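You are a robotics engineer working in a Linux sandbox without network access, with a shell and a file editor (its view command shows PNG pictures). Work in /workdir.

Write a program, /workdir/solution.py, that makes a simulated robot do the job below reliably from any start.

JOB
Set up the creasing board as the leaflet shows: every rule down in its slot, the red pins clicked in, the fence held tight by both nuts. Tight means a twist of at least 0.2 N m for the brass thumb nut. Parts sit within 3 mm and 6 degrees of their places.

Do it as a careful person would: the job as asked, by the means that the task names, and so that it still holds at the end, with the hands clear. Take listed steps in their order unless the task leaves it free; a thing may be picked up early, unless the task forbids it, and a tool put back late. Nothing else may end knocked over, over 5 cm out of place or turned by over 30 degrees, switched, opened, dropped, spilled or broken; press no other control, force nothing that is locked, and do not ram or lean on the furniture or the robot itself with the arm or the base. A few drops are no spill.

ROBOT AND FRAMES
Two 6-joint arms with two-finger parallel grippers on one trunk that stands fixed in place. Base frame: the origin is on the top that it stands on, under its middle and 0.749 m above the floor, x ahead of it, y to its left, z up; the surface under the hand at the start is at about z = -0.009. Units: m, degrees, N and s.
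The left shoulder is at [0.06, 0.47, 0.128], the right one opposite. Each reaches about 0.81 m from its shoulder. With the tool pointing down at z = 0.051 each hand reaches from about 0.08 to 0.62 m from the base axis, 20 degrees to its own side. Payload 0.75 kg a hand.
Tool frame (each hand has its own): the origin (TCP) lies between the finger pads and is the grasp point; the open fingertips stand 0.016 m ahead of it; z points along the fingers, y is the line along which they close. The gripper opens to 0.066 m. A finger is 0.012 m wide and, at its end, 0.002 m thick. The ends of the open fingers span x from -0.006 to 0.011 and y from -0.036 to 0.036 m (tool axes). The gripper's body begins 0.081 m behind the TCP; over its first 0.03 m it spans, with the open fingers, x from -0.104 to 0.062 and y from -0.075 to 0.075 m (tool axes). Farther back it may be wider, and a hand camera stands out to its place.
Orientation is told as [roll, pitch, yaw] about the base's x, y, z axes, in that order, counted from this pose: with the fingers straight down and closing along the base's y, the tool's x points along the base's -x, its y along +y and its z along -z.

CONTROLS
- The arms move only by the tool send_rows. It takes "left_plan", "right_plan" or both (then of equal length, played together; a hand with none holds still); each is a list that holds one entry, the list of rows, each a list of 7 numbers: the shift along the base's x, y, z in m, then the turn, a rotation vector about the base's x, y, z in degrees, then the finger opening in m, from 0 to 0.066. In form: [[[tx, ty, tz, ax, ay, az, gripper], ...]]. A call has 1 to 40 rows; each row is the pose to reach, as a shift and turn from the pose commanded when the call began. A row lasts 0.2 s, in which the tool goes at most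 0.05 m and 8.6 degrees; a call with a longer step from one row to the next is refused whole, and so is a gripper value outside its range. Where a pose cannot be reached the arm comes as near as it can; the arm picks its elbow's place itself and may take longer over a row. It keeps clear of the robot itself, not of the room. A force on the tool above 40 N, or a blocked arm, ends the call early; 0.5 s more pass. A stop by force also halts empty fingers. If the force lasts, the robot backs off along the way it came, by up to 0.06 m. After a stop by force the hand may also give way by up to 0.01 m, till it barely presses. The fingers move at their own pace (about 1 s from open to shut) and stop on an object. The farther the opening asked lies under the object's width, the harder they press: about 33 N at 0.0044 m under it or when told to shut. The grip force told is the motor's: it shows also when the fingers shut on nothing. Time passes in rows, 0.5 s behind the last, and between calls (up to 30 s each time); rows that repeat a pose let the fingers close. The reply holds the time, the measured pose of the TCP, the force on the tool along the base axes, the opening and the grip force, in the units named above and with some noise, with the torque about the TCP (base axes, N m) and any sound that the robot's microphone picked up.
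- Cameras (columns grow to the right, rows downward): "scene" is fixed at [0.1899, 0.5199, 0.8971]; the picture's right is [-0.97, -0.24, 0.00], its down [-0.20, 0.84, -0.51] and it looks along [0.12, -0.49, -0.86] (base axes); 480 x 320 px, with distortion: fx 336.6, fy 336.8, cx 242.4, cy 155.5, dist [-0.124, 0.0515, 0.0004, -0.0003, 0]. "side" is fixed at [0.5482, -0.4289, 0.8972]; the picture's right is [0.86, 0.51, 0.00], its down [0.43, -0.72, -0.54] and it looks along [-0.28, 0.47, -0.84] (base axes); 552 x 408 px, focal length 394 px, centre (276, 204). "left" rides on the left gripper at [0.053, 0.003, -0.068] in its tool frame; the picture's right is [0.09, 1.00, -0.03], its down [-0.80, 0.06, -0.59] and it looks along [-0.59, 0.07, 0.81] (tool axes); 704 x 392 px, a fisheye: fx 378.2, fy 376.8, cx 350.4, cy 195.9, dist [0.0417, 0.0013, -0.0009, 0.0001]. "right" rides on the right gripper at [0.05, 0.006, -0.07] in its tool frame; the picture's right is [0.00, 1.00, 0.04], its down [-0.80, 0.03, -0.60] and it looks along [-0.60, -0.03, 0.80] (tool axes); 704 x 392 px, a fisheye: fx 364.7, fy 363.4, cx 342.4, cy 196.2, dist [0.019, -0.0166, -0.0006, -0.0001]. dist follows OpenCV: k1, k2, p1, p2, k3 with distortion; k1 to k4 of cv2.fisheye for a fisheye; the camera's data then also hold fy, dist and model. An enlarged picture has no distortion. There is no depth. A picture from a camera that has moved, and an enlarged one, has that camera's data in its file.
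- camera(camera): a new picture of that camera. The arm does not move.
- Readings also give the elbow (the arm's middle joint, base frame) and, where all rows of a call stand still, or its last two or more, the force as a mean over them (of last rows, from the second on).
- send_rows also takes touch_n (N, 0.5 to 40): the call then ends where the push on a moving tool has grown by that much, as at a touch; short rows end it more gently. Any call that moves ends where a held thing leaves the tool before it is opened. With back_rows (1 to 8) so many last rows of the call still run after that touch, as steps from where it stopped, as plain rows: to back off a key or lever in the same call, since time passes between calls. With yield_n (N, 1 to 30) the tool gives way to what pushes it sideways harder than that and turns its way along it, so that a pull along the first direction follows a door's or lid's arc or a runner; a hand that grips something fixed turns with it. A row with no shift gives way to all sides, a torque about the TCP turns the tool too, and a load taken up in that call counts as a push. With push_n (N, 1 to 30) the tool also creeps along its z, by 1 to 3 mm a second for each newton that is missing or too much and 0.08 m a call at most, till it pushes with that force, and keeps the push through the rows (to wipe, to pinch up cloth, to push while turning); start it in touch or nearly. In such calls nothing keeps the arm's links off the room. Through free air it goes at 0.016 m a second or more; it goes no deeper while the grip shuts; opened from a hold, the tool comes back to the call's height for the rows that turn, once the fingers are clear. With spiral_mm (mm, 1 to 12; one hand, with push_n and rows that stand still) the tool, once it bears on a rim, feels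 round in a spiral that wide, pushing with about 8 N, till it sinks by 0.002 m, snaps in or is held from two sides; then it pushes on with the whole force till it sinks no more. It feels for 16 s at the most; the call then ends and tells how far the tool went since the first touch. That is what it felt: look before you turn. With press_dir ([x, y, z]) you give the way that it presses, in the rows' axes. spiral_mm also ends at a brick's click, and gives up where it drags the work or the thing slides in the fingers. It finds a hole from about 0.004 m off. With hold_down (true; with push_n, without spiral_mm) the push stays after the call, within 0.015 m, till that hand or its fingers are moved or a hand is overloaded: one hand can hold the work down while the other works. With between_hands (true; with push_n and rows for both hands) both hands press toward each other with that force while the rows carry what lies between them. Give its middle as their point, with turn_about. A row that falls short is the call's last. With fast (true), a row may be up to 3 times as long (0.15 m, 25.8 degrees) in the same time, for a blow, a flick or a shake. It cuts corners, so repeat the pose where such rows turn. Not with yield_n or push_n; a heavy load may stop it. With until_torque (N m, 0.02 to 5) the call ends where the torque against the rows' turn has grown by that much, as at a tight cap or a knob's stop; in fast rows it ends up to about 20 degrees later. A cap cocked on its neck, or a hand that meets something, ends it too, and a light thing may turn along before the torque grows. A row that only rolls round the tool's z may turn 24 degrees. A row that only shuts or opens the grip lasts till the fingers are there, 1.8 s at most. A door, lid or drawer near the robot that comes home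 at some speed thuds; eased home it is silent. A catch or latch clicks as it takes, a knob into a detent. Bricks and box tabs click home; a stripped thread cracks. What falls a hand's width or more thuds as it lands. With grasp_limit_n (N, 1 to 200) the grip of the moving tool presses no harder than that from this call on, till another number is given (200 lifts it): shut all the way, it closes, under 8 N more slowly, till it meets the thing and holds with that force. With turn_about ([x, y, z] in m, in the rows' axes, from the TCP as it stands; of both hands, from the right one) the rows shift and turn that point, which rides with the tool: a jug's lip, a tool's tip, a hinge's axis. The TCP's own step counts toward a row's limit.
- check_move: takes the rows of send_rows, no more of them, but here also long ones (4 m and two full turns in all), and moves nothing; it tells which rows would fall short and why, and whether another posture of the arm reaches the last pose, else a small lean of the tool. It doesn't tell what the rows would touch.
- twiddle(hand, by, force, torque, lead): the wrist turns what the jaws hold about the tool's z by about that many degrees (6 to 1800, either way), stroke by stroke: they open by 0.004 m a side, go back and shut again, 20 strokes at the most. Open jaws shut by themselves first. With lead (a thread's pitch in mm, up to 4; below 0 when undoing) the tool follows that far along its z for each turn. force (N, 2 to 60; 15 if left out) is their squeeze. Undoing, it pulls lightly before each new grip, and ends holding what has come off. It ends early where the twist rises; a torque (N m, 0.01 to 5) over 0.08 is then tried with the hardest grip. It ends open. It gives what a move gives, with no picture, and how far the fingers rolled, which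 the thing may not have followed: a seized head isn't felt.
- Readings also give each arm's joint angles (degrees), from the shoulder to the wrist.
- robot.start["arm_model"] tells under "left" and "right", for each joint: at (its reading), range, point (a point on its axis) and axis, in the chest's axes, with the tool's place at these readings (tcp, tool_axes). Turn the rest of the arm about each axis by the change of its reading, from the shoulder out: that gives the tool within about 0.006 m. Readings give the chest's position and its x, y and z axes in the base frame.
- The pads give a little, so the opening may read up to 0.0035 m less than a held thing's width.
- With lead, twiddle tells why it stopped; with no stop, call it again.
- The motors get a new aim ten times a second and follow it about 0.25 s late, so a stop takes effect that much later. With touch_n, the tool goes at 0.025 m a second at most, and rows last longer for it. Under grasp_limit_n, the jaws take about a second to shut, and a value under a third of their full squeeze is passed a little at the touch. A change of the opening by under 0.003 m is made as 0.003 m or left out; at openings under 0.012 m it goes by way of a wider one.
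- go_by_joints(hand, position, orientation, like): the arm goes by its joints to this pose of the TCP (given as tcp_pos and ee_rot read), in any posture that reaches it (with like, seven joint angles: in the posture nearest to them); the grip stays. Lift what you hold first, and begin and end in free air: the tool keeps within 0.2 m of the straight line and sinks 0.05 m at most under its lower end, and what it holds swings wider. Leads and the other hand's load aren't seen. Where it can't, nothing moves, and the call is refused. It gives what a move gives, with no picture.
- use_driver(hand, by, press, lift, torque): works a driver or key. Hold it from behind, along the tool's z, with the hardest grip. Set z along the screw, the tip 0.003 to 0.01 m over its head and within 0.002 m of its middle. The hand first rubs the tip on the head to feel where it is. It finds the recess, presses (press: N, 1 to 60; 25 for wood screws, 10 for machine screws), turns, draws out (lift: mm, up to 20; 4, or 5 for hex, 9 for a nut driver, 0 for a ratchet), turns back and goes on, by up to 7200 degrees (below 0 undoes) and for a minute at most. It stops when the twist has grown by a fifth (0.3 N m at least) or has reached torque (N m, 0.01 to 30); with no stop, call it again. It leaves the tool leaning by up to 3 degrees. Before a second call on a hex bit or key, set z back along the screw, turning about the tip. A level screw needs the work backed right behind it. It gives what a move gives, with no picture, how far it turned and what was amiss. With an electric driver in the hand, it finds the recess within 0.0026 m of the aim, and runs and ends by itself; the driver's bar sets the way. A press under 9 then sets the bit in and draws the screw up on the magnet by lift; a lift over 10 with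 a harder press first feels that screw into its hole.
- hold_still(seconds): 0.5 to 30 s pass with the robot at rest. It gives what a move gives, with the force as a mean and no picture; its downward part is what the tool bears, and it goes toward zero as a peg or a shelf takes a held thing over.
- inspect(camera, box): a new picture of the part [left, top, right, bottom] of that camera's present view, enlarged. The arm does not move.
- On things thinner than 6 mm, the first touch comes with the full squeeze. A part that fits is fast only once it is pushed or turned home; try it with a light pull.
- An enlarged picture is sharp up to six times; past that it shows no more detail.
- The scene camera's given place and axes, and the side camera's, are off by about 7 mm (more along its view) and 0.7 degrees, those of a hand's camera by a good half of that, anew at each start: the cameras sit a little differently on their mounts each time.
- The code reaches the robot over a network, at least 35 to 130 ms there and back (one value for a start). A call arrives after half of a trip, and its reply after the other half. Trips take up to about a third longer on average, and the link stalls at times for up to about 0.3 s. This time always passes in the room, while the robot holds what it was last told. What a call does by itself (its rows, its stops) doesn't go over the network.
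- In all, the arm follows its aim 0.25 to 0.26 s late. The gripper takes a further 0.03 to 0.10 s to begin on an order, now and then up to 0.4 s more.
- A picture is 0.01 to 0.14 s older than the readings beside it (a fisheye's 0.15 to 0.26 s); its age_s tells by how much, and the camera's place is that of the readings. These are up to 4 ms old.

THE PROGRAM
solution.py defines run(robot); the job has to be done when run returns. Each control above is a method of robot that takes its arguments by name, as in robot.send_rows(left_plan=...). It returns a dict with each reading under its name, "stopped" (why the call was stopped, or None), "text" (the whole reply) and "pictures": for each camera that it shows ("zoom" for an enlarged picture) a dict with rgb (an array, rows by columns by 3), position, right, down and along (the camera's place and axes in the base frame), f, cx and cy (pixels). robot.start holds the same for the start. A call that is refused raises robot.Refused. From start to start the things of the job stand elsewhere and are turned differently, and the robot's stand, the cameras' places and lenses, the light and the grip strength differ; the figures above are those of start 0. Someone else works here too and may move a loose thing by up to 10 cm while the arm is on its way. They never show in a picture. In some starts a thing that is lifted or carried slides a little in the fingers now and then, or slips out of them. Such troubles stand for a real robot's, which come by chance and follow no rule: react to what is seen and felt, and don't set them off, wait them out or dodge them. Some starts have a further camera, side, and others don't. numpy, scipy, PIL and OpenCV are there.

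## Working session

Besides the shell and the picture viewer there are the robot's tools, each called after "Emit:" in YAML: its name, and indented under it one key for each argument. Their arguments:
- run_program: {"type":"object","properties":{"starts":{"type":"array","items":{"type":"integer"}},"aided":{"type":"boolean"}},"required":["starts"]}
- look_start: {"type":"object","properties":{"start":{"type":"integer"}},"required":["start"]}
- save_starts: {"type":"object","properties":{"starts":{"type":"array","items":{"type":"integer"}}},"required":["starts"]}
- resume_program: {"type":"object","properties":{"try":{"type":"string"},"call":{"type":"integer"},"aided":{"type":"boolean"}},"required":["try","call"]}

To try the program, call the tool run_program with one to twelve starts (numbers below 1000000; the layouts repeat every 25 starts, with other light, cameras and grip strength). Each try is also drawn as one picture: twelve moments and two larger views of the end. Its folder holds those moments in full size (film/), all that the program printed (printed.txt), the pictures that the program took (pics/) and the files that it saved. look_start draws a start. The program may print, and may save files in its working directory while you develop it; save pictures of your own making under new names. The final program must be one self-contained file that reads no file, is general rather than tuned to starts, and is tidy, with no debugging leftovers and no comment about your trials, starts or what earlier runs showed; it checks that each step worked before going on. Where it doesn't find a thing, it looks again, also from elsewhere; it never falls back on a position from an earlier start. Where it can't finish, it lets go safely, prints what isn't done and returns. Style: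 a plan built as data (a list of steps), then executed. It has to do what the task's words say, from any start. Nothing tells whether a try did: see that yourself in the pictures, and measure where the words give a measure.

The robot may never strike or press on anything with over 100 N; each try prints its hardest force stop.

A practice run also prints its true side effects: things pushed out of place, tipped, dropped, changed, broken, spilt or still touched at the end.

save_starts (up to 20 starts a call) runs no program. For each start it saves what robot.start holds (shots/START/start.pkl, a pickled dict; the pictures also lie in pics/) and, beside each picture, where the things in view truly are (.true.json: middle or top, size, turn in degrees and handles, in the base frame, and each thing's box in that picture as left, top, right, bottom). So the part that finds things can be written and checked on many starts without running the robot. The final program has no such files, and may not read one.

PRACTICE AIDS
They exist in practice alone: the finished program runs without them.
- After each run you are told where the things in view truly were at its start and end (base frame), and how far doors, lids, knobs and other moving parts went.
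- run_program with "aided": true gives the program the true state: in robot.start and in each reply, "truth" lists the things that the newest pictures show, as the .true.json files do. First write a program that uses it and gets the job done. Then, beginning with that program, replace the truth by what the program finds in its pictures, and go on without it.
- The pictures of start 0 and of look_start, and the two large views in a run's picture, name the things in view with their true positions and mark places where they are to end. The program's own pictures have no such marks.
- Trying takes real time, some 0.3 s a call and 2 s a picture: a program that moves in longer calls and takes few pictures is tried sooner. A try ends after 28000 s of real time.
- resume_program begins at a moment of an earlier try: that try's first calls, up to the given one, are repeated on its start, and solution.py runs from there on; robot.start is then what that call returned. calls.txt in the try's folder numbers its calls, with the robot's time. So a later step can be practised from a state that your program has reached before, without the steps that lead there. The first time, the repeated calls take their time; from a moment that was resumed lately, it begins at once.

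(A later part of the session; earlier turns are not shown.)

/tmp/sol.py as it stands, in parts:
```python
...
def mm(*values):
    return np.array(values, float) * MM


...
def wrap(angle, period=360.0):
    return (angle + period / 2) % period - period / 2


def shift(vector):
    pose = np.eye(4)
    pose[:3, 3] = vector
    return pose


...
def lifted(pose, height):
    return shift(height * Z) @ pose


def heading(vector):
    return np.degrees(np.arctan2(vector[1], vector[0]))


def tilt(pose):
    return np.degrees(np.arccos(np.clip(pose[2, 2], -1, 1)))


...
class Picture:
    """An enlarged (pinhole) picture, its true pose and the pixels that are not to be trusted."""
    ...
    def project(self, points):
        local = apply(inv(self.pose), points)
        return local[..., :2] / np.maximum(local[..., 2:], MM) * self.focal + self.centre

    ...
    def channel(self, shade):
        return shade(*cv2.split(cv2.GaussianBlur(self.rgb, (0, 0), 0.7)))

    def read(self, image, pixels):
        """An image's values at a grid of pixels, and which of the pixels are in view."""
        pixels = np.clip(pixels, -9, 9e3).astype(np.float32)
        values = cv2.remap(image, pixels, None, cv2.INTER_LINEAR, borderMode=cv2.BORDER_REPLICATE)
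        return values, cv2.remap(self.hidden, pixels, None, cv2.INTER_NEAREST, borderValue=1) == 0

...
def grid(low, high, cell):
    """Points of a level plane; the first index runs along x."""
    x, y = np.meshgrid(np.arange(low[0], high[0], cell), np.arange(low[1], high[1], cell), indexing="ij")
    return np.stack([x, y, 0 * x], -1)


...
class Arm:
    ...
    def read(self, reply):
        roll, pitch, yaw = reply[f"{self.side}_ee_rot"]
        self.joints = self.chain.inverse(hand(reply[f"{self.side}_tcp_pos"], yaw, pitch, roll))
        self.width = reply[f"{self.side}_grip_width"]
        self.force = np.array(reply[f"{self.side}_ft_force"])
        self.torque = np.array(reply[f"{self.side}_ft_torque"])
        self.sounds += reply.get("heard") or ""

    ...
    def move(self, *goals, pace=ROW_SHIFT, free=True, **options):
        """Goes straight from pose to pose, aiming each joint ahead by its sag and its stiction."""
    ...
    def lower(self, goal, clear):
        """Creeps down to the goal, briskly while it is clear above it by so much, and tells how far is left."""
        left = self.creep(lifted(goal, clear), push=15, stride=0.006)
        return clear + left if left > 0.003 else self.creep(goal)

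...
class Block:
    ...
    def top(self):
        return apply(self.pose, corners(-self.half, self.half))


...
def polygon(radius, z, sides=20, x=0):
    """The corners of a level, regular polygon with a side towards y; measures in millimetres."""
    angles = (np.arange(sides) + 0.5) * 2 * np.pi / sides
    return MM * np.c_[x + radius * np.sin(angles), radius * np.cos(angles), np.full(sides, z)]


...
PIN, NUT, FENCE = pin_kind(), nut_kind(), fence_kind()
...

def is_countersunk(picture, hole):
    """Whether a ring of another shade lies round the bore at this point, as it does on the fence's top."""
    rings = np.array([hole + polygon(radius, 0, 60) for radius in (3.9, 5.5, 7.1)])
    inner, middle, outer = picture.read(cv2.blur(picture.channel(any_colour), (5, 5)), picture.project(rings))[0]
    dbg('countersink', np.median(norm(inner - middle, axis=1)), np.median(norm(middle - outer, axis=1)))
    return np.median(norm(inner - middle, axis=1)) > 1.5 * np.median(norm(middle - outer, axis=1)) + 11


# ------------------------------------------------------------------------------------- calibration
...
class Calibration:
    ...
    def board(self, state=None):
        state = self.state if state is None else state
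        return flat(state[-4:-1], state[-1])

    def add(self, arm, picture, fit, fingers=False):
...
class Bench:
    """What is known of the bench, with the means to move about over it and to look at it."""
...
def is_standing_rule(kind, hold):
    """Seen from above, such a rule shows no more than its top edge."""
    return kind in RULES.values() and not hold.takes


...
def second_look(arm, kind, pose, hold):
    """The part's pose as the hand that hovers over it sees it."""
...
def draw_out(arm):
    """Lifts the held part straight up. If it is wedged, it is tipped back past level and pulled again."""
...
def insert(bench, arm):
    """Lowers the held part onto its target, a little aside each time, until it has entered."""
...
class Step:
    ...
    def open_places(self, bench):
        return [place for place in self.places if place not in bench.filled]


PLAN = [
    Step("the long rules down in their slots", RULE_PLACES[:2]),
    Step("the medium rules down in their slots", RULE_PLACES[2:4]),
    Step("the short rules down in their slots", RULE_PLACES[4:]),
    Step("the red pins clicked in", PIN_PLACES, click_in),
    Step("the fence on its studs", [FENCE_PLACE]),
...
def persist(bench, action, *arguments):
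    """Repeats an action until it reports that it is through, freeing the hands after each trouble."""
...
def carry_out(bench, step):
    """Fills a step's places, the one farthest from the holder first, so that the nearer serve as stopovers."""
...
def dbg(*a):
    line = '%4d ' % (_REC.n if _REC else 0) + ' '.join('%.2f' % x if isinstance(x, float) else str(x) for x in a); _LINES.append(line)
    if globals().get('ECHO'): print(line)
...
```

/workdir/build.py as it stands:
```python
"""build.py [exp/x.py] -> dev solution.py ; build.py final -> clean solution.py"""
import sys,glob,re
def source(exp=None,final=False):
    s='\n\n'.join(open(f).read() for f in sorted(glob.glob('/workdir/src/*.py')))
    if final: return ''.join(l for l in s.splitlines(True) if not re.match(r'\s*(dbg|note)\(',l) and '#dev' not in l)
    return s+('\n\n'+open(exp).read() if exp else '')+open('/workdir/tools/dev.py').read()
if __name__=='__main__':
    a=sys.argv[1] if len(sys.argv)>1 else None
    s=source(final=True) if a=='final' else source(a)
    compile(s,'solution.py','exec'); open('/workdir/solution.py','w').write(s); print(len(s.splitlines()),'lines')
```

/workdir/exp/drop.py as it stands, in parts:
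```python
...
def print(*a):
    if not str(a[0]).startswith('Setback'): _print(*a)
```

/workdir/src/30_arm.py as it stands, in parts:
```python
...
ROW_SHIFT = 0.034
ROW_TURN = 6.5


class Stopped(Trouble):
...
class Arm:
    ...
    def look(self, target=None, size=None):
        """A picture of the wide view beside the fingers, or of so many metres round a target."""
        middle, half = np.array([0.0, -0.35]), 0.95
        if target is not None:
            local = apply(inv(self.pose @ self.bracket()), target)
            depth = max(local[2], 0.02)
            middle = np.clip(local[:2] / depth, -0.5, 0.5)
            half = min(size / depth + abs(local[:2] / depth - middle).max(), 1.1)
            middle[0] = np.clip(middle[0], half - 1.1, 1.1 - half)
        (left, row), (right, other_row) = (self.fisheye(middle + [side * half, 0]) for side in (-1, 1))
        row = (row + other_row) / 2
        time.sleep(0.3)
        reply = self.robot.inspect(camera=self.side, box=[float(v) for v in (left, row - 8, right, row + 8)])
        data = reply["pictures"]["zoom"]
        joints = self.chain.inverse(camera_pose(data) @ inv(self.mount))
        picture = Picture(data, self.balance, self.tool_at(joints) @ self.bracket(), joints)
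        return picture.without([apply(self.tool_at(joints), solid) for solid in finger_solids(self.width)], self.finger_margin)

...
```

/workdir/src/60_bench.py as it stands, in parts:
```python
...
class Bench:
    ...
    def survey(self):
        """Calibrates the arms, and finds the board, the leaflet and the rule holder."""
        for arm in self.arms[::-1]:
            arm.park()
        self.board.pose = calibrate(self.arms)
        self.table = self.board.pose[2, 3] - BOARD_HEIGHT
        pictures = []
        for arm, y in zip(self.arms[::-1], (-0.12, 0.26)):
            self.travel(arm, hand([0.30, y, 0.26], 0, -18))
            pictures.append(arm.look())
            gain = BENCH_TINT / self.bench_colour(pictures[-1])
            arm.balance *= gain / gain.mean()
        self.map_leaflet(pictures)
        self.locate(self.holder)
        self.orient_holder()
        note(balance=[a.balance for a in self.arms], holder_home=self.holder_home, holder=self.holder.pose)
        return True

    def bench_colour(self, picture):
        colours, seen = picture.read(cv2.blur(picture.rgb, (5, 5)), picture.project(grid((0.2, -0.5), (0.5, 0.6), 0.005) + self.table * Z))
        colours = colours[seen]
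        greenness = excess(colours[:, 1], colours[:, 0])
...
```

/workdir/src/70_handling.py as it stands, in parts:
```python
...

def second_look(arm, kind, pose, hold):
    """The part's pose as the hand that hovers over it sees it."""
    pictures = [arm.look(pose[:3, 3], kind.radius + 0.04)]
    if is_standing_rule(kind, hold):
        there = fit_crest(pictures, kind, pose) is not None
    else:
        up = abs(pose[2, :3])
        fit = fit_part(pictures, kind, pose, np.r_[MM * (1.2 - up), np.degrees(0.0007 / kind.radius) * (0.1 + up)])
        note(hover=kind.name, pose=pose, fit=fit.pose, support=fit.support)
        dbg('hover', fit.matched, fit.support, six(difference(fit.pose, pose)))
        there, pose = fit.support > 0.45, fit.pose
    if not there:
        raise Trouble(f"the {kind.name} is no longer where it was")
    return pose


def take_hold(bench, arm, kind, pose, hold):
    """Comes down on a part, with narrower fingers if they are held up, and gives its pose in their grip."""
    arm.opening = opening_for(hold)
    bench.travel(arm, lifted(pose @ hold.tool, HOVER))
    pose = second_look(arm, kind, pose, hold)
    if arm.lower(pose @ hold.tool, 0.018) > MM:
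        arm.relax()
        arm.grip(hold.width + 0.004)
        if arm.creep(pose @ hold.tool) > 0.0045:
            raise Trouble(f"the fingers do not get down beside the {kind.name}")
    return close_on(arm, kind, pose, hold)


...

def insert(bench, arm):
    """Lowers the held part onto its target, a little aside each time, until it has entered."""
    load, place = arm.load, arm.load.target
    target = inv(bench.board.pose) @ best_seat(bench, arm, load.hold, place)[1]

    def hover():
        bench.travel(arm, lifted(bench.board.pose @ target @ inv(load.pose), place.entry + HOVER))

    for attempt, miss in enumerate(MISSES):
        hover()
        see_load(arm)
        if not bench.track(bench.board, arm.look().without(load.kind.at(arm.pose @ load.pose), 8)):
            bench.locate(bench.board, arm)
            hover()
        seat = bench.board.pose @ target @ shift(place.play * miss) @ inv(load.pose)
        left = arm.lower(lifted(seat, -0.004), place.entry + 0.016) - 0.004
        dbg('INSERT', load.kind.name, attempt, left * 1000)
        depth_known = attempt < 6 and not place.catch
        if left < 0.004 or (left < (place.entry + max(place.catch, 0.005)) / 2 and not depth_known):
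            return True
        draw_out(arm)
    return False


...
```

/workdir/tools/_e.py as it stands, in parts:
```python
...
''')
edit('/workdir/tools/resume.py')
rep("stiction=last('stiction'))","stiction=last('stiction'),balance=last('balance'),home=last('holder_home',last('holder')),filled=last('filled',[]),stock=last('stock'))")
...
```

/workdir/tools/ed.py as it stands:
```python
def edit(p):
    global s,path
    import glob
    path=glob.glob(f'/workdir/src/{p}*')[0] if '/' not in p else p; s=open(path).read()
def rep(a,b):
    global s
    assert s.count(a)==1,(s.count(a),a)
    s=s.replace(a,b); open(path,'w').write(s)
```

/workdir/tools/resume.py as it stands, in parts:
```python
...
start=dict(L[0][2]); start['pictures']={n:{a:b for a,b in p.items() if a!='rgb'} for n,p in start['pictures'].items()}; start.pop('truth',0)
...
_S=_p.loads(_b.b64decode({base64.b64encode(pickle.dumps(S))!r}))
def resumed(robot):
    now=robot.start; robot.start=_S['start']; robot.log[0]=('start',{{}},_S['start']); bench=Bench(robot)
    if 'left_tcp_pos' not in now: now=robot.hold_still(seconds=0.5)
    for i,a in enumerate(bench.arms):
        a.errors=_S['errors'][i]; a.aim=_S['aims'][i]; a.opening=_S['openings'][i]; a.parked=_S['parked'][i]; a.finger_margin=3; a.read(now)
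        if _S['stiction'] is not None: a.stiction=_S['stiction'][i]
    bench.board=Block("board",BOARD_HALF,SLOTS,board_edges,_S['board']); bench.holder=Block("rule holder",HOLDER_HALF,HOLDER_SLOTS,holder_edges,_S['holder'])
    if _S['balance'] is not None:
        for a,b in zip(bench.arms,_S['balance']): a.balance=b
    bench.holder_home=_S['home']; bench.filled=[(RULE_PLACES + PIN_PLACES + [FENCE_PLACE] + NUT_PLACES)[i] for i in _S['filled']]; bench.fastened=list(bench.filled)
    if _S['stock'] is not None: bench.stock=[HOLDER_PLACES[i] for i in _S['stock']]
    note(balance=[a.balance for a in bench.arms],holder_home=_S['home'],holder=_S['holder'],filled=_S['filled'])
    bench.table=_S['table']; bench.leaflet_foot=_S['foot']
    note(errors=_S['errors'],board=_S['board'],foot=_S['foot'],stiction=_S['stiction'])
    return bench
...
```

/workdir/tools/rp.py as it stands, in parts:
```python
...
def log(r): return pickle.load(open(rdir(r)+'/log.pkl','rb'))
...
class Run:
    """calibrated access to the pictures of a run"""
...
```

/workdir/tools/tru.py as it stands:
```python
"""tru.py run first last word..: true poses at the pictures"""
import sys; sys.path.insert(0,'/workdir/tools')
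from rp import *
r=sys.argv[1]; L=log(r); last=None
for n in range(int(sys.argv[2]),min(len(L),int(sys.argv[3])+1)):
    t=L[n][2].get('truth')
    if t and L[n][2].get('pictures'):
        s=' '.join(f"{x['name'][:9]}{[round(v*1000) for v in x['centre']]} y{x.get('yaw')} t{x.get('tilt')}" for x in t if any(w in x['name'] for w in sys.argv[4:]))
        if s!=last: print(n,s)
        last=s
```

View /workdir/v/a.png

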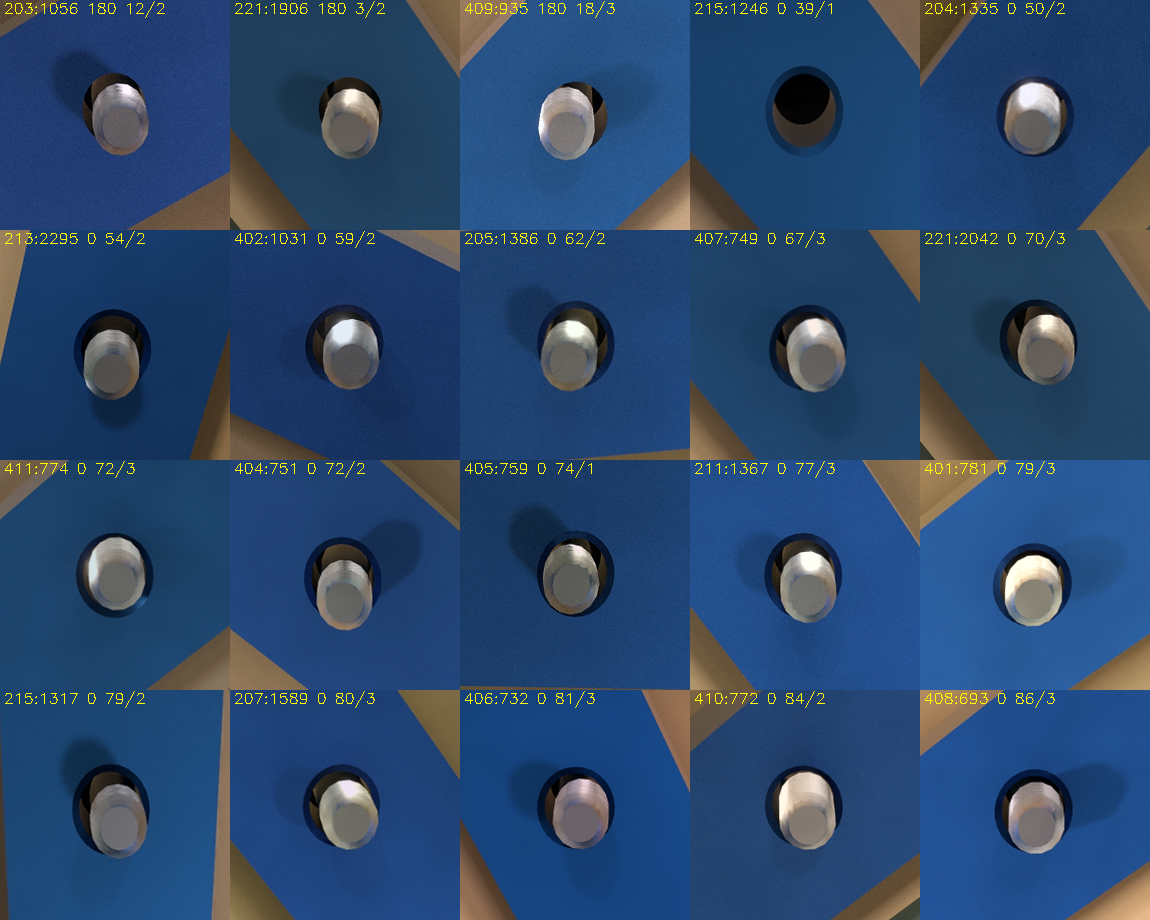

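```bash
cd /workdir/tools && cat > _c2.py <<'EOF'
from rp import *
D=pickle.load(open('/tmp/holes.pkl','rb'))
def mk(d): p=Picture.__new__(Picture); p.__dict__=dict(d,rgb=np.float32(d['rgb'])); return p
def test(picture,hole,q,r0,r1):
    middles=hole+grid(mm(-1.2,-1.2),mm(1.3,1.3),0.0002).reshape(-1,1,3)
    image=cv2.blur(picture.channel(any_colour),(3,3))
    inner,outer=(picture.read(image,picture.project(middles+polygon(r,0,60)))[0] for r in (r0,r1))
    return np.percentile(norm(inner-outer,axis=2),q,axis=1).max()
for q,r0,r1 in((15,4.0,4.9),(20,4.0,4.9),(25,4.0,4.9),(20,4.1,4.8),(25,4.1,4.8),(30,4.1,4.8),(30,4.2,4.9)):
    v=[(o['tilt']>90,round(float(test(mk(o['p']),o['hole'],q,r0,r1)),1)) for o in D]
    print(q,r0,'under',sorted(x for u,x in v if u),'top',sorted(x for u,x in v if not u)[:12])
EOF
python3 _c2.py; ls ../runs/041_start300/ | head; cat ../exp/survey.py
```

```text
15 4.0 under [1.9, 3.3, 4.2] top [7.2, 8.5, 8.9, 11.4, 11.6, 12.1, 14.4, 15.2, 15.4, 15.4, 15.7, 15.7]
20 4.0 under [3.0, 3.9, 4.8] top [9.7, 10.8, 13.1, 13.5, 14.1, 15.0, 15.3, 16.6, 18.4, 18.6, 19.3, 19.6]
25 4.0 under [4.9, 5.2, 7.2] top [12.4, 14.6, 15.3, 16.7, 17.5, 18.2, 19.1, 19.5, 20.8, 21.8, 21.8, 21.8]
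20 4.1 under [1.8, 3.1, 4.0] top [6.8, 9.0, 10.4, 11.0, 11.1, 11.1, 13.0, 14.7, 15.5, 16.6, 16.7, 16.8]
25 4.1 under [2.8, 3.6, 4.1] top [10.5, 11.7, 13.3, 14.5, 15.8, 17.0, 17.5, 18.1, 18.3, 19.7, 20.4, 21.0]
30 4.1 under [4.6, 4.7, 4.9] top [15.3, 18.2, 18.6, 19.0, 19.7, 21.2, 22.3, 22.4, 22.5, 22.8, 23.5, 23.6]
30 4.2 under [2.9, 4.2, 4.4] top [5.9, 9.2, 17.0, 17.5, 17.5, 17.8, 18.3, 18.6, 19.0, 20.8, 21.9, 22.3]
calls.txt
dbg.txt
film
film.png
log.pkl
notes.pkl
pics
printed.txt
solution.py
def experiment(robot):
    bench = Bench(robot)
    if not persist(bench, Bench.survey): return
    _print('survey setbacks', bench.setbacks, _REC.n)
    for kind in (PIN, NUT, FENCE):
        bench.begin_part()
        try:
            pose, _ = find(bench, kind)
        except Trouble as t:
            _print(t); continue
        dbg('FOUND', kind.name, pose[:3, 3] * 1000, tilt(pose))
    for x in (-60, 60):
        hole = apply(pose, mm(x, 0, 9))
        arm = bench.nearest_arm(hole)
        try:
            bench.look_from(arm, bench.vantage(arm, hole, 0.07), hole, 0.02)
            note(hole=hole, pose=pose)
        except Trouble as t:
            _print(t)
    persist(bench, clear_hands)
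import builtins
_print = builtins.print
```

```bash
cd /workdir/tools && sed -i 's/^for q,r0,r1 in.*/for q,r0,r1 in((30,4.1,4.8),(35,4.1,4.8),(40,4.1,4.8),(35,4.15,4.8),(40,4.2,4.8),(45,4.2,4.8),(50,4.3,4.9)):/' _c2.py && python3 _c2.py; cd ..; for k in "fence" ; do for d in runs/046_* runs/042_* runs/035_*; do awk -v d=${d: -3} '/STEP/{k=$3 $4} /^ *[0-9]+ hover/{print k,"hover",$4,d":"$1} /^ *[0-9]+ load/{print k,"load",$5,d":"$1} /^ *[0-9]+ offered/{print k,"offered",$4,d":"$1}' $d/dbg.txt; done; done | sort -k1,1 -k2,2 -k3,3n | awk '{key=$1" "$2; n[key]++; if(n[key]<=9) s[key]=s[key]" "$3"("$4")"} END{for(k in s) print k,n[k],s[k]}' | sort
```

```text
30 4.1 under [4.6, 4.7, 4.9] top [15.3, 18.2, 18.6, 19.0, 19.7, 21.2, 22.3, 22.4, 22.5, 22.8, 23.5, 23.6]
35 4.1 under [6.3, 6.4, 8.3] top [20.7, 23.2, 23.6, 23.6, 23.8, 24.8, 25.9, 26.3, 27.2, 27.4, 27.6, 27.7]
40 4.1 under [8.6, 13.2, 14.0] top [23.2, 25.4, 27.1, 28.9, 29.5, 30.0, 30.1, 30.2, 30.7, 30.8, 31.0, 31.3]
35 4.15 under [5.3, 5.4, 6.3] top [17.9, 20.0, 20.5, 22.0, 22.8, 23.5, 25.1, 25.1, 25.3, 25.6, 26.0, 26.2]
40 4.2 under [5.6, 6.4, 8.4] top [13.3, 17.0, 21.5, 23.5, 24.3, 26.7, 27.0, 27.5, 27.8, 28.0, 28.4, 28.5]
45 4.2 under [7.7, 10.1, 13.2] top [15.3, 25.9, 27.2, 27.5, 27.7, 29.5, 30.5, 30.5, 30.8, 31.2, 31.2, 31.5]
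50 4.3 under [7.8, 12.9, 15.4] top [6.1, 21.6, 21.7, 22.0, 23.0, 24.2, 24.8, 25.4, 26.0, 26.0, 26.8, 28.3]
fence hover 49  0.40(118:657) 0.49(409:748) 0.73(103:704) 0.76(116:669) 0.77(204:1202) 0.77(407:700) 0.77(408:642) 0.79(207:1511) 0.79(211:1319)
fence load 78  0.38(409:807) 0.40(409:759) 0.56(409:829) 0.59(409:783) 0.69(104:654) 0.71(221:1924) 0.71(401:708) 0.72(112:721) 0.72(204:1261)
fence offered 6  0.73(203:1003) 0.76(203:983) 0.77(221:1854) 0.84(221:1946) 0.90(409:878) 1.00(221:1926)
longrule hover 15  0.41(108:107) 0.45(117:134) 0.46(117:109) 0.55(117:148) 0.64(205:111) 0.66(409:198) 0.72(117:173) 0.83(204:114) 0.86(402:109)
longrule load 31  0.58(205:127) 0.70(204:133) 0.71(207:282) 0.73(205:130) 0.75(117:189) 0.81(205:124) 0.82(207:173) 0.83(215:171) 0.85(211:239)
longrule offered 11  0.36(207:175) 0.38(205:132) 0.40(117:191) 0.49(215:179) 0.52(211:244) 0.52(221:199) 0.52(402:133) 0.53(204:138) 0.54(213:143)
mediumrule hover 18  0.64(205:295) 0.78(207:601) 0.78(211:324) 0.78(221:476) 0.78(400:782) 0.82(203:315) 0.82(211:581) 0.86(221:826) 0.89(203:207)
mediumrule load 48  0.62(203:223) 0.65(205:311) 0.65(221:566) 0.68(221:846) 0.70(205:314) 0.73(205:317) 0.75(207:667) 0.77(221:850) 0.79(221:518)
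mediumrule offered 14  0.40(221:855) 0.43(207:669) 0.47(400:467) 0.48(203:338) 0.48(211:647) 0.51(400:551) 0.52(205:319) 0.52(221:574) 0.54(211:347)
redpin hover 96  0.00(411:451) 0.02(103:588) 0.10(204:877) 0.18(111:495) 0.47(205:1139) 0.49(205:1223) 0.52(207:1134) 0.54(401:598) 0.57(215:1118)
redpin load 139  0.49(403:490) 0.51(103:498) 0.52(400:1422) 0.54(207:1148) 0.55(221:1728) 0.56(104:465) 0.56(409:685) 0.57(103:625) 0.57(204:1035)
redpin offered 68  0.61(204:944) 0.62(104:564) 0.62(109:595) 0.63(221:1605) 0.63(403:492) 0.63(403:589) 0.64(116:471) 0.65(215:857) 0.65(400:1628)
shortrule hover 34  0.43(205:561) 0.50(205:576) 0.64(205:684) 0.64(213:631) 0.68(221:1016) 0.71(213:607) 0.71(215:583) 0.71(215:764) 0.71(221:1276)
shortrule load 65  0.62(221:1061) 0.65(221:1064) 0.68(205:593) 0.68(221:1058) 0.72(204:819) 0.73(205:706) 0.73(207:926) 0.76(205:812) 0.77(204:620)
shortrule offered 20  0.38(205:820) 0.40(221:1066) 0.48(207:928) 0.50(215:452) 0.53(203:579) 0.53(221:1497) 0.54(213:473) 0.59(205:708) 0.60(221:1126)
thumbnut hover 652  0.00(221:2152) 0.10(402:1369) 0.12(112:759) 0.21(205:1516) 0.72(203:1150) 0.76(204:1494) 0.76(213:2460) 0.77(203:1180) 0.77(213:2341)
thumbnut load 124  0.73(205:1445) 0.73(205:1594) 0.73(213:2474) 0.75(213:2354) 0.75(408:1128) 0.77(116:1084) 0.77(203:1194) 0.81(204:1507) 0.85(402:1410)
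thumbnut offered 13  0.73(205:1616) 0.78(205:1467) 0.85(207:1859) 0.88(213:2376) 0.88(408:1150) 0.89(213:2495) 0.90(203:1215) 0.96(203:1196) 0.97(205:1447)
```

```bash
cd /workdir/tools && cat > /tmp/e.py <<'EOF'
import sys; sys.path.insert(0,'/workdir/tools')
from ed import *
import ed
edit('45')
i=ed.s.index('def is_countersunk')
rep(ed.s[i:],'''def is_countersunk(picture, hole):
    """Whether a ring of another shade lies all round the bore near this point, as it does on the fence's top."""
    middles = hole + grid(mm(-1.2, -1.2), mm(1.3, 1.3), 0.0002).reshape(-1, 1, 3)
    image = cv2.blur(picture.channel(any_colour), (3, 3))
    inner, outer = (picture.read(image, picture.project(middles + polygon(radius, 0, 60)))[0] for radius in (4.15, 4.8))
    dbg('countersink', np.percentile(norm(inner - outer, axis=2), 35, axis=1).max(), 0)
    return np.percentile(norm(inner - outer, axis=2), 35, axis=1).max() > 11
''')
EOF
python3 /tmp/e.py; cat > _r.py <<'EOF'
"""_r.py run: held standing rules: true pose minus expected (part frame), with the following INSERT"""
from rp import *
for d in sorted(glob.glob(f'/workdir/runs/{sys.argv[1]}*')):
    R=Run(d); lines=open(d+'/dbg.txt').read().splitlines(); ins=[(int(l.split()[0]),l.split()[-2:]) for l in lines if 'INSERT' in l]
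    tb=[t for l in R.L for t in l[2].get('truth') or [] if t['name']=='creasing board'][0]
    off=np.array(tb['centre'])-R.board[:3,3]; off[2]=0
    for N in R.N:
        if 'load' in N and 'fit' not in N:
            n=N['n']; P=N['pose']; T=[t for t in R.L[n][2].get('truth') or [] if 'creasing rule' in t['name'] and norm(t['centre']-P[:3,3])<0.03]
            nxt=[x for m,x in ins if m>n][:1]
            if T and nxt and (len(sys.argv)>2 or float(nxt[0][1])>4 or nxt[0][0]!='0'):
                t=T[0]; print(d[-3:],n,N['kind'],(t['centre']-P[:3,3]-off)@P[:3,:3]*1000,'yaw %.1f'%wrap(t['yaw']-heading(P[:3,0]),180),'tilt',t['tilt'],'exp %.1f'%tilt(P),nxt)
    log.cache_clear()
EOF
python3 _r.py 046
```

```text
Traceback (most recent call last):
  File "/workdir/tools/_r.py", line 12, in <module>
    t=T[0]; print(d[-3:],n,N['kind'],(t['centre']-P[:3,3]-off)@P[:3,:3]*1000,'yaw %.1f'%wrap(t['yaw']-heading(P[:3,0]),180),'tilt',t['tilt'],'exp %.1f'%tilt(P),nxt)
                           ~^^^^^^^^
KeyError: 'kind'
```

```bash
cd /workdir/tools && sed -i "s/N\['kind'\]/N['load'][:3]/" _r.py; python3 _r.py 046
```

```text
400 184 med [ -1.02   0.23 -11.66] yaw 1.0 tilt 2 exp 0.5 [['0', '10.81']]
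400 197 med [ -0.85   0.83 -12.3 ] yaw 0.3 tilt 2 exp 0.2 [['1', '10.92']]
400 213 med [ -0.8    0.32 -11.58] yaw 1.0 tilt 1 exp 0.1 [['2', '10.70']]
400 231 med [ -1.84   1.04 -11.5 ] yaw 0.6 tilt 2 exp 0.3 [['3', '21.69']]
400 244 med [ -0.88   0.18 -11.31] yaw 0.4 tilt 2 exp 0.2 [['4', '17.15']]
400 263 med [  1.13  -0.21 -11.59] yaw 0.1 tilt 8 exp 0.3 [['5', '10.27']]
400 278 med [ -1.51   0.85 -10.97] yaw 0.1 tilt 3 exp 0.4 [['6', '10.36']]
400 297 med [ -0.66  -0.08 -10.54] yaw 0.2 tilt 2 exp 0.6 [['7', '10.48']]
400 317 med [ -0.55   0.85 -11.88] yaw 0.9 tilt 1 exp 0.2 [['8', '16.33']]
400 328 med [ -0.46  -0.09 -12.21] yaw 0.6 tilt 4 exp 0.6 [['9', '22.74']]
400 346 med [ -0.65   0.2  -11.69] yaw 0.9 tilt 3 exp 0.2 [['10', '17.23']]
400 362 med [  1.27  -0.09 -11.38] yaw 0.4 tilt 9 exp 0.2 [['11', '22.48']]
400 577 med [ 0.2  -0.64 -8.31] yaw 0.3 tilt 1 exp 0.4 [['0', '7.86']]
400 591 med [ 0.32 -0.26 -7.77] yaw 0.0 tilt 0 exp 0.3 [['1', '7.49']]
400 609 med [-0.24 -0.14 -8.35] yaw 0.3 tilt 0 exp 0.1 [['2', '12.35']]
400 626 med [ 0.79 -0.49 -7.43] yaw -0.1 tilt 8 exp 0.2 [['3', '11.98']]
400 642 med [ 0.74 -0.45 -6.99] yaw 0.2 tilt 7 exp 0.4 [['4', '13.00']]
400 657 med [ 1.18 -0.39 -7.26] yaw 0.3 tilt 8 exp 0.1 [['5', '12.39']]
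400 673 med [ 1.42 -0.65 -7.15] yaw -0.1 tilt 7 exp 0.1 [['6', '23.94']]
400 685 med [ 0.6  -1.06 -7.42] yaw 0.1 tilt 7 exp 0.2 [['7', '12.41']]
400 701 med [ 1.71  0.21 -6.46] yaw -0.1 tilt 7 exp 0.3 [['8', '21.85']]
400 714 med [ 0.54 -0.46 -6.96] yaw 0.2 tilt 4 exp 0.3 [['9', '18.55']]
400 728 med [ 0.34 -0.36 -7.65] yaw 0.2 tilt 0 exp 0.1 [['10', '23.53']]
400 739 med [ 1.08 -0.25 -6.2 ] yaw 0.1 tilt 8 exp 0.7 [['11', '23.36']]
400 930 sho [-1.47 -0.4  -2.15] yaw -0.1 tilt 0 exp 0.4 [['0', '4.31']]
400 949 sho [-0.78 -0.91 -4.33] yaw 0.2 tilt 0 exp 0.5 [['1', '4.02']]
400 968 sho [-1.13 -0.75 -4.66] yaw 0.2 tilt 0 exp 0.3 [['2', '4.22']]
400 987 sho [-1.31 -0.6  -7.23] yaw 0.1 tilt 1 exp 0.2 [['3', '17.62']]
400 1001 sho [-1.03 -0.4  -6.42] yaw 0.2 tilt 3 exp 0.1 [['4', '18.47']]
400 1015 sho [-1.25 -0.38 -7.46] yaw 0.4 tilt 3 exp 0.3 [['5', '17.19']]
400 1029 sho [-2.1  -0.2  -6.96] yaw 0.5 tilt 5 exp 0.2 [['6', '17.38']]
400 1045 sho [-2.85 -1.28 -7.95] yaw -0.1 tilt 7 exp 0.1 [['7', '16.87']]
400 1059 sho [-3.39 -0.72 -7.27] yaw 0.3 tilt 9 exp 0.1 [['8', '17.51']]
400 1073 sho [-1.9  -0.87 -6.35] yaw 0.4 tilt 5 exp 0.4 [['9', '20.41']]
400 1086 sho [-1.21 -0.65 -8.53] yaw -0.0 tilt 2 exp 0.2 [['10', '20.25']]
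400 1099 sho [-2.43 -0.68 -9.31] yaw 0.2 tilt 1 exp 0.4 [['11', '19.29']]
400 1262 sho [-0.57  0.24 -2.37] yaw 0.2 tilt 1 exp 0.4 [['0', '12.97']]
400 1278 sho [-0.79  0.37 -2.01] yaw 0.5 tilt 1 exp 0.6 [['1', '1.81']]
402 312 med [-0.59 -0.42 -5.95] yaw 0.2 tilt 1 exp 0.6 [['0', '4.64']]
402 327 med [-0.32 -0.5  -5.51] yaw -0.0 tilt 0 exp 0.6 [['1', '4.54']]
402 346 med [-0.91 -0.58 -5.24] yaw 0.1 tilt 0 exp 0.1 [['2', '13.97']]
402 361 med [ 0.27 -0.51 -5.31] yaw -0.1 tilt 3 exp 0.1 [['3', '12.53']]
402 376 med [-0.34  0.21 -4.42] yaw 0.0 tilt 4 exp 0.2 [['4', '11.14']]
402 392 med [ 0.47 -0.18 -4.65] yaw 0.1 tilt 7 exp 0.2 [['5', '5.73']]
402 410 med [-0.19 -0.23 -4.84] yaw 0.3 tilt 2 exp 0.2 [['6', '3.82']]
403 283 sho [-0.19 -0.3  -1.34] yaw -0.3 tilt 1 exp 1.0 [['0', '11.25']]
403 296 sho [ 0.1   0.08 -0.87] yaw -0.2 tilt 0 exp 0.1 [['1', '0.14']]
405 464 sho [ 0.03 -0.49 -0.17] yaw -0.1 tilt 0 exp 0.3 [['0', '11.47']]
405 477 sho [-0.14 -0.42 -1.03] yaw 0.6 tilt 0 exp 0.4 [['1', '-0.69']]
406 334 sho [ 0.11  0.39 -1.56] yaw 0.1 tilt 0 exp 0.3 [['0', '11.13']]
406 345 sho [ 0.84  0.21 -0.59] yaw 0.3 tilt 1 exp 0.7 [['1', '0.06']]
406 441 sho [ 0.36 -0.84 -0.77] yaw -0.4 tilt 0 exp 0.3 [['0', '11.14']]
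406 455 sho [ 0.65 -0.92 -0.88] yaw -0.2 tilt 0 exp 0.4 [['1', '0.44']]
```

```bash
cd /workdir/tools && awk '$1>1535 && $1<1612' ../runs/046_start400/dbg.txt | cut -c1-150; python3 tru.py 046_start400 1535 1612 "side pin"; echo; grep -B8 -A4 "STOP" ../runs/046_start406/dbg.txt | cut -c1-200; echo; grep -B3 -A12 REFUSED ../runs/046_start407/dbg.txt | cut -c1-160
```

```text
1536 close 12.60 [-0.6  -0.25  0.5   0.1   0.05  0.29]
1542 load 12.50 26 0.96 [-0.24  1.74 -1.97 -4.29 -0.19 -0.  ]
1543 track board 45 1.00 [ 0.22  0.01 -0.24  0.    0.01  0.01]
1546    creep 4 [-0.25 -0.22  0.45 -0.71 -0.52 -0.15] owed 0.00 [  7.  -10.1   0.6]
1556    creep 11 [ -0.36   0.03 -10.23  -0.2    0.     0.15] owed 4.53 [-2.2  3.   9.7]
1556 INSERT red pin 0 6.23
1562 track board 86 1.00 [ 0.06  0.46 -0.09 -0.    0.01  0.04]
1568 leads red pin [(0.58, array([254.38, 183.95,   3.91]))]
1572 stereo red pin [0.62 1.7  1.15 1.57] 0.81 [258.68 183.83  -1.09] tilt 90.29
1572 height red pin inf
1572 leg 112.10 left 20 [  0. -98.   7.]
1574 hover 34 0.77 [ 0.1  -0.2   0.2   0.05  0.27  0.53]
1577    creep 4 [ 0.02  0.37 -0.39 -0.2   0.14  0.25] owed 0.39 [ 1.5 -1.2  3. ]
1584    creep 8 [-0.24  0.64 -0.05  0.22  0.14 -0.22] owed 0.77 [-0.1 -4.3 10.5]
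1585 close 29.00 [-0.38 -0.3  -0.05 -0.28 -0.1  -0.19]
1588 load 28.90 21 0.95 [-0.45 -0.17  0.13  0.37  0.12 -0.63]
1589 track board 20 1.00 [-0.28 -1.03  0.02 -0.    0.   -0.01]
1593    creep 5 [-0.19  0.22  0.17 -0.15  0.02  0.05] owed 0.54 [ 1.3 -1.1  3.5]
1598    creep 6 [ 0.94  0.42 -3.95  0.29 -0.39  0.04] owed 3.41 [ 1.1 -1.1 12.6]
1598 INSERT red pin 0 -0.05
1604 track board 86 1.00 [ 0.2   0.75  0.15 -0.    0.   -0.01]
1608 stereo red pin [0.65 1.55 1.32 0.91] 0.65 [251.43 -10.94  17.16] tilt 89.03
1608 height red pin inf
1608 leg 30.87 right 9 place
1542 red side [382, 99, 14] y-112.0 t1 red side [301, 104, 62] y-128.0 t0
1562 red side [382, 99, 14] y-112.0 t0 red side [257, 187, -2] y-101.0 t90
1588 red side [382, 99, 14] y-112.0 t0 red side [262, -7, 50] y87.0 t90
1604 red side [382, 99, 14] y-112.0 t0 red side [260, -9, 16] y86.0 t90

 678 stereo fence [1.82 1.35 1.72 1.11] 0.86 [338.88 -63.76   9.08] tilt 0.77
 680 countersink 29.35665 1.5343807
 680 height fence inf
 680 leg 36.88 left 2 place
 684 hover 82 0.84 [ 0.48 -1.19 -0.02 -0.   -0.01 -0.22]
 686    creep 3 [ 1.45 -1.98 10.28 -1.26 -0.38 -0.09] owed 0.00 [  5.  -13.   -1.2]
 688    creep 3 [ 0.97 -0.09 -0.38 -0.36 -0.14  0.24] owed 0.38 [ 10.5 -22.2  -2.3]
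 689 close 23.60 [ 1.49 -0.25  0.66 -0.23  0.36 -0.29]
 691    STOP stopped in row 3 (left hand): the force on the tool passed its limit at 40 N (the readings are from after the stop); the commanded pose is now the measured one
 691 TROUBLE the left arm: stopped in row 3 (left hand): the force on the tool passed its limit at 40 N (the readings are from after the stop); the commanded pose is now the measured one
 696 load 23.60 64 0.82 [-0.07 -0.02  0.47  0.1   0.08  0.24]
 697 track board 1 1.00 [-0.01 -0.13 -0.   -0.    0.   -0.02]
 699 track board 71 0.89 [-0.36  0.03  0.15  0.   -0.    0.03]

 632 STEP fence
 637 leads fence [(0.26, array([ 305.14, -102.85,    5.8 ]))]
 641 stereo fence [1.78 1.32 1.69 1.22] 0.87 [ 318.6  -100.18    2.4 ] tilt 0.41
 643 REFUSED inspect -2.0448464749999005 is not a number from 0 to 392
 643 Traceback (most recent call last):
  File "solution.py", line 2055, in persist
    if action(bench, *arguments):
       ~~~~~~^^^^^^^^^^^^^^^^^^^
  File "solution.py", line 2033, in advance
    pose, pictures = find(bench, place.kind)
                     ~~~~^^^^^^^^^^^^^^^^^^^
  File "solution.py", line 1486, in find
    sighting = identify(bench, kind, lead)
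  File "solution.py", line 1452, in identify
    if kind is FENCE and tilt(pose) < 45 and shows_underside(bench, pose):
                                             ~~~~~~~~~~~~~~~^^^^^^^^^^^^^
```

```bash
cd /workdir/tools && python3 - <<'EOF'
import pickle,glob,numpy as np
S=set();F=[]
for f in glob.glob('/workdir/shots/*/start.pkl'):
    s=pickle.load(open(f,'rb'))
    for h in('left','right'):
        p=s['pictures'][h]; S.add((p['rgb'].shape,p.get('model'))); F.append([p['f'],p['cx'],p['cy'],p['dist'][0]])
print(S,np.min(F,0),np.max(F,0))
from rp import *
L=log('046_start406')
for n in range(683,694):
    r=L[n][2]
    if 'left_tcp_pos' in r: print(n,r['left_joint angles'],r['left_ft_force'])
EOF
cd ..; for d in runs/046_* runs/042_* runs/035_* runs/037_*; do awk -v d=${d: -3} '/ leg /{pl=($NF=="place")} /INSERT red pin/{if(v!="")print "miss",v; v=pl?$NF:""; id=d":"$1} /height red pin/{if(v!="") print ($NF=="inf"?"fell":"in"),v,$NF,id; v=""} /TROUBLE/{v=""}' $d/dbg.txt; done | sort -k2,2n | awk '{printf "%s:%s%s ", $1,$2,($1=="in"&&$3>7.5?"(h"$3")":"")}'; echo;  for d in runs/046_* runs/042_* runs/035_* runs/037_*; do awk -v d=${d: -3} '/ leg /{pl=($NF=="place")} /INSERT thumb/{if(v!="")print "miss",v; v=pl?$NF:""; id=d":"$1} /height thumb/{if(v!="") print ($NF=="inf"?"fell":"in"),v,$NF,id; v=""} /TROUBLE/{v=""}' $d/dbg.txt; done | sort -k2,2n | awk '{printf "%s:%s%s ", $1,$2,($1=="in"&&$3>7.5?"(h"$3")":"")}'
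```

```text
{((392, 704, 3), 'fisheye')} [ 3.350e+02  3.309e+02  1.842e+02 -4.850e-02] [4.098e+02 3.731e+02 2.078e+02 4.900e-02]
683 [64.7, 58.5, 0.0, 28.1, -5.4, 87.5, -118.6] [-0.1, -0.1, 2.2]
685 [64.7, 59.2, 0.0, 27.8, -5.4, 87.2, -118.6] [-7.3, 15.3, -1.6]
686 [64.7, 60.4, 0.0, 29.5, -5.3, 85.9, -118.5] [5.0, -13.0, -1.2]
687 [64.7, 60.2, 0.0, 30.8, -5.2, 84.4, -118.4] [10.8, -23.3, -1.2]
688 [64.7, 59.6, 0.0, 32.4, -5.2, 82.8, -118.4] [10.5, -22.2, -2.3]
689 [64.7, 59.6, 0.0, 32.5, -4.9, 82.8, -118.4] [7.2, -14.7, -0.2]
690 [64.7, 59.7, 0.0, 27.5, -4.8, 87.9, -119.3] [1.7, -3.9, 1.7]
691 [64.7, 58.9, 0.0, 28.8, -4.7, 91.2, -119.4] [-1.7, 3.2, -1.4]
692 [64.7, 59.0, 0.0, 28.2, -4.8, 91.4, -119.4] [-1.1, 2.6, -1.5]
693 [19.5, -20.8, 0.0, 97.9, 0.9, 106.5, -2.6] [0.9, -1.4, -6.7]
in:-2.74 in:1.81 in:1.91 in:1.95 in:2.22 in:2.25 in:2.32 in:2.69 in:2.78 in:3.02 in:3.10 in:3.13 in:3.14 in:3.24 in:3.27 in:3.35 in:3.42 in:3.42 in:3.52 in:3.65 in:3.65 in:3.67 in:3.67 in:3.72 in:3.76 in:3.76 in:3.79 in:3.80 in:3.80 in:3.82 in:3.83 in:3.88 in:3.90 in:3.92 in:3.99 in:4.00 in:4.00 in:4.03 in:4.08 in:4.34 in:4.35 in:4.35 in:4.40 in:4.40 in:4.42 in:4.43 in:4.52 fell:4.54 in:4.55 in:4.56 in:4.61 in:4.65(h7.59) in:4.68 in:4.69 in:4.73 in:4.73 in:4.74 in:4.78 in:4.79 in:5.09 in:5.24 in:5.34 in:5.41 in:5.55 in:5.67(h7.57) in:5.77 in:5.83 in:5.84 in:5.90 in:5.99 in:6.16 in:6.19 fell:6.23 in:6.24 in:6.80 in:6.86(h7.91) in:6.96 in:7.03 in:7.15 in:7.30 in:7.31 in:7.34 in:7.71 miss:8.36 
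in:3.12 in:4.94 in:5.16 in:5.31 in:5.35 in:5.35 in:5.37 in:5.38 in:5.38 in:5.39 in:5.40 in:5.55 in:5.55 in:5.56 in:5.56 in:5.56 in:5.57 in:5.59 in:5.60 in:5.64 in:5.64 in:5.64 in:5.66 in:5.71 in:5.72 in:5.72 in:5.72 in:5.73 in:5.73 in:5.73 in:5.74 in:5.76 in:5.81 in:5.83 in:5.83 in:5.89 in:5.89 in:5.90 in:5.90 in:5.92 in:5.94 in:5.94 in:5.97 in:5.97 in:5.98 in:5.98 in:5.99 in:6.00 in:6.00 in:6.01 in:6.02 in:6.04 in:6.04 in:6.04 in:6.07 in:6.08 in:6.08 in:6.08 in:6.10 in:6.11 in:6.13 in:6.13 in:6.13 in:6.14 in:6.15 in:6.18 in:6.20 in:6.23 in:6.24 in:6.27 in:6.27 in:6.32 in:6.34 in:6.35 in:6.35 in:6.39 in:6.42 in:6.46 in:6.54 in:6.60 miss:7.83 miss:7.96 miss:8.00 miss:8.12 miss:8.15 miss:8.28 miss:8.33 miss:8.34 miss:8.36 miss:8.40 miss:8.41 miss:8.43 miss:8.45 miss:8.45 miss:8.53 miss:8.58 miss:8.63 miss:8.64 miss:8.71 miss:8.73 miss:8.77 miss:8.78 miss:8.82 miss:8.92 miss:8.98 miss:9.06 miss:9.06 miss:9.09 miss:9.10 miss:9.22 miss:9.28 miss:9.36 miss:9.48 miss:9.49 miss:10.58 miss:10.58 miss:10.76 
```

```bash
cd /workdir && cat > /tmp/e.py <<'EOF'
import sys; sys.path.insert(0,'/workdir/tools')
from ed import *
edit('30')
rep('''        row = (row + other_row) / 2
        time.sleep(0.3)
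        reply = self.robot.inspect(camera=self.side, box=[float(v) for v in (left, row - 8, right, row + 8)])
        data = reply["pictures"]["zoom"]
''','''        rows, columns, _ = self.lens["rgb"].shape
        row = np.clip((row + other_row) / 2, 8, rows - 8)
        box = [float(v) for v in (max(left, 0), row - 8, min(right, columns), row + 8)]
        time.sleep(PICTURE_AGE)
        data = self.robot.inspect(camera=self.side, box=box)["pictures"]["zoom"]
''')
rep("ROW_TURN = 6.5\n","ROW_TURN = 6.5\nPICTURE_AGE = 0.3\n")
edit('/workdir/tools/resume.py')
rep("now=robot.start; robot.start=_S['start'];","now=robot.start; robot.start=_S['start']; [p.update(rgb=np.zeros((392,704,3),np.uint8)) for p in robot.start['pictures'].values()];")
edit('70')
rep('''def second_look(arm, kind, pose, hold):
    """The part's pose as the hand that hovers over it sees it."""
''','''def second_look(bench, arm, kind, pose, hold):
    """The part's pose as the hand that hovers over it sees it. A fence slid lengthwise still half fits."""
''')
rep("there, pose = fit.support > 0.45, fit.pose","there, pose = fit.support > (0.67 if kind is FENCE else 0.45) - 0.02 * bench.setbacks, fit.pose")
rep("pose = second_look(arm, kind, pose, hold)","pose = second_look(bench, arm, kind, pose, hold)")
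rep('''def insert(bench, arm):''','''def feel_foot(arm, seat):
    """Stands the held rule on the board beside its seat, which levels it and tells how far it has slid."""
    beside = seat @ shift(0.006 * Y + arm.load.target.entry * Z) @ inv(arm.load.pose)
    arm.move(lifted(beside, 0.025))
    slide = arm.lower(lifted(beside, -0.005), 0.017) - 0.005
    dbg('FOOT', slide * 1000)
    arm.load.pose = arm.load.pose @ shift(-slide * Z)
    arm.move(lifted(arm.pose, 0.015), pace=0.005, free=False)


def insert(bench, arm):''')
rep('''            return True
        draw_out(arm)
''','''            return True
        draw_out(arm)
        if is_standing_rule(load.kind, load.hold):
            feel_foot(arm, bench.board.pose @ target)
''')
EOF
python3 /tmp/e.py; cat > exp/one.py <<'EOF'
def experiment(robot):
    bench = resumed(robot)
    step = [step for step in PLAN if step.open_places(bench)][0]
    carry_out(bench, step)
    persist(bench, clear_hands)
EOF
cat > exp/rules.py <<'EOF'
def experiment(robot):
    bench = Bench(robot)
    persist(bench, Bench.survey)
    for step in PLAN[:3]:
        print(carry_out(bench, step))
    persist(bench, clear_hands)
EOF
python3 build.py exp/rules.py
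```

```text
2171 lines
```

Emit:
run_program:
  starts: [400,402]
  aided: true

```text
start 400: the program ran to its end; ended at 712 s after 560 calls; force stops 0; side effects: none; picture: runs/047_start400/film.png
truly, at the start (base frame, m): creasing board middle [0.354, -0.014, 0.014], turned -94.0 degrees; long creasing rule middle [0.372, 0.283, 0.01], turned 87.0 degrees; long creasing rule middle [0.338, 0.285, 0.01], turned 87.0 degrees; medium creasing rule middle [0.306, 0.316, 0.01], turned 87.0 degrees; medium creasing rule middle [0.268, 0.259, 0.01], turned 87.0 degrees; short creasing rule middle [0.3, 0.227, 0.01], turned 87.0 degrees; short creasing rule middle [0.273, 0.348, 0.01], turned 87.0 degrees; short creasing rule middle [0.238, 0.33, 0.01], turned 87.0 degrees; short creasing rule middle [0.234, 0.251, 0.01], turned 87.0 degrees; blue fence bar middle [0.282, -0.182, 0.0], turned -12.0 degrees; red side pin middle [0.314, -0.332, -0.002], turned 112.0 degrees; brass thumb nut middle [0.245, -0.269, -0.002], turned 118.0 degrees; red side pin middle [0.443, -0.234, -0.002], turned 112.0 degrees; brass thumb nut middle [0.353, -0.331, -0.002], turned -168.0 degrees; slotted rule holder middle [0.303, 0.287, -0.001], turned -93.0 degrees; pin holder middle [0.373, -0.258, 0.0], turned -93.0 degrees
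truly, at the end (base frame, m): creasing board middle [0.354, -0.014, 0.014], turned -94.0 degrees; long creasing rule middle [0.284, -0.01, 0.009], turned 86.0 degrees; long creasing rule middle [0.384, -0.017, 0.009], turned -94.0 degrees; medium creasing rule middle [0.329, -0.088, 0.009], turned -4.0 degrees; medium creasing rule middle [0.339, 0.062, 0.009], turned 176.0 degrees; short creasing rule middle [0.266, 0.067, 0.009], turned 176.0 degrees; short creasing rule middle [0.255, -0.083, 0.009], turned -4.0 degrees; short creasing rule middle [0.403, -0.093, 0.009], turned -4.0 degrees; short creasing rule middle [0.413, 0.057, 0.009], turned 176.0 degrees; blue fence bar middle [0.282, -0.182, 0.0], turned -12.0 degrees; red side pin middle [0.314, -0.332, -0.002], turned 112.0 degrees; brass thumb nut middle [0.245, -0.269, -0.002], turned 118.0 degrees; red side pin middle [0.443, -0.234, -0.002], turned 112.0 degrees; brass thumb nut middle [0.353, -0.331, -0.002], turned -168.0 degrees; pink layer cake middle [0.294, -0.469, 0.014], turned 87.0 degrees; green coconut cake middle [0.23, -0.464, 0.016], turned 87.0 degrees
True
Setback: a pose is out of the left arm's reach
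True
True

start 402: the program ran to its end; ended at 682 s after 555 calls; force stops 0; side effects: none; picture: runs/047_start402/film.png
truly, at the start (base frame, m): 
truly, at the end (base frame, m): creasing board middle [0.369, 0.036, 0.019], turned 99.0 degrees; long creasing rule middle [0.339, 0.03, 0.014], turned 99.0 degrees; long creasing rule middle [0.438, 0.046, 0.014], turned -81.0 degrees; medium creasing rule middle [0.377, 0.113, 0.014], turned -171.0 degrees; medium creasing rule middle [0.4, -0.036, 0.014], turned 9.0 degrees; short creasing rule middle [0.304, 0.101, 0.014], turned -171.0 degrees; short creasing rule middle [0.45, 0.124, 0.014], turned 9.0 degrees; short creasing rule middle [0.474, -0.024, 0.014], turned -171.0 degrees; short creasing rule middle [0.327, -0.047, 0.014], turned 9.0 degrees; blue fence bar middle [0.096, 0.018, 0.005], turned 84.0 degrees; red side pin middle [0.378, -0.169, 0.003], turned 11.0 degrees; brass thumb nut middle [0.18, -0.166, 0.003], turned 81.0 degrees; red side pin middle [0.472, -0.161, 0.003], turned -178.0 degrees; brass thumb nut middle [0.409, -0.323, 0.003], turned -71.0 degrees; green coconut cake middle [0.302, -0.444, 0.021], turned 94.0 degrees; pink layer cake middle [0.365, -0.44, 0.019], turned 94.0 degrees
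True
True
True
```

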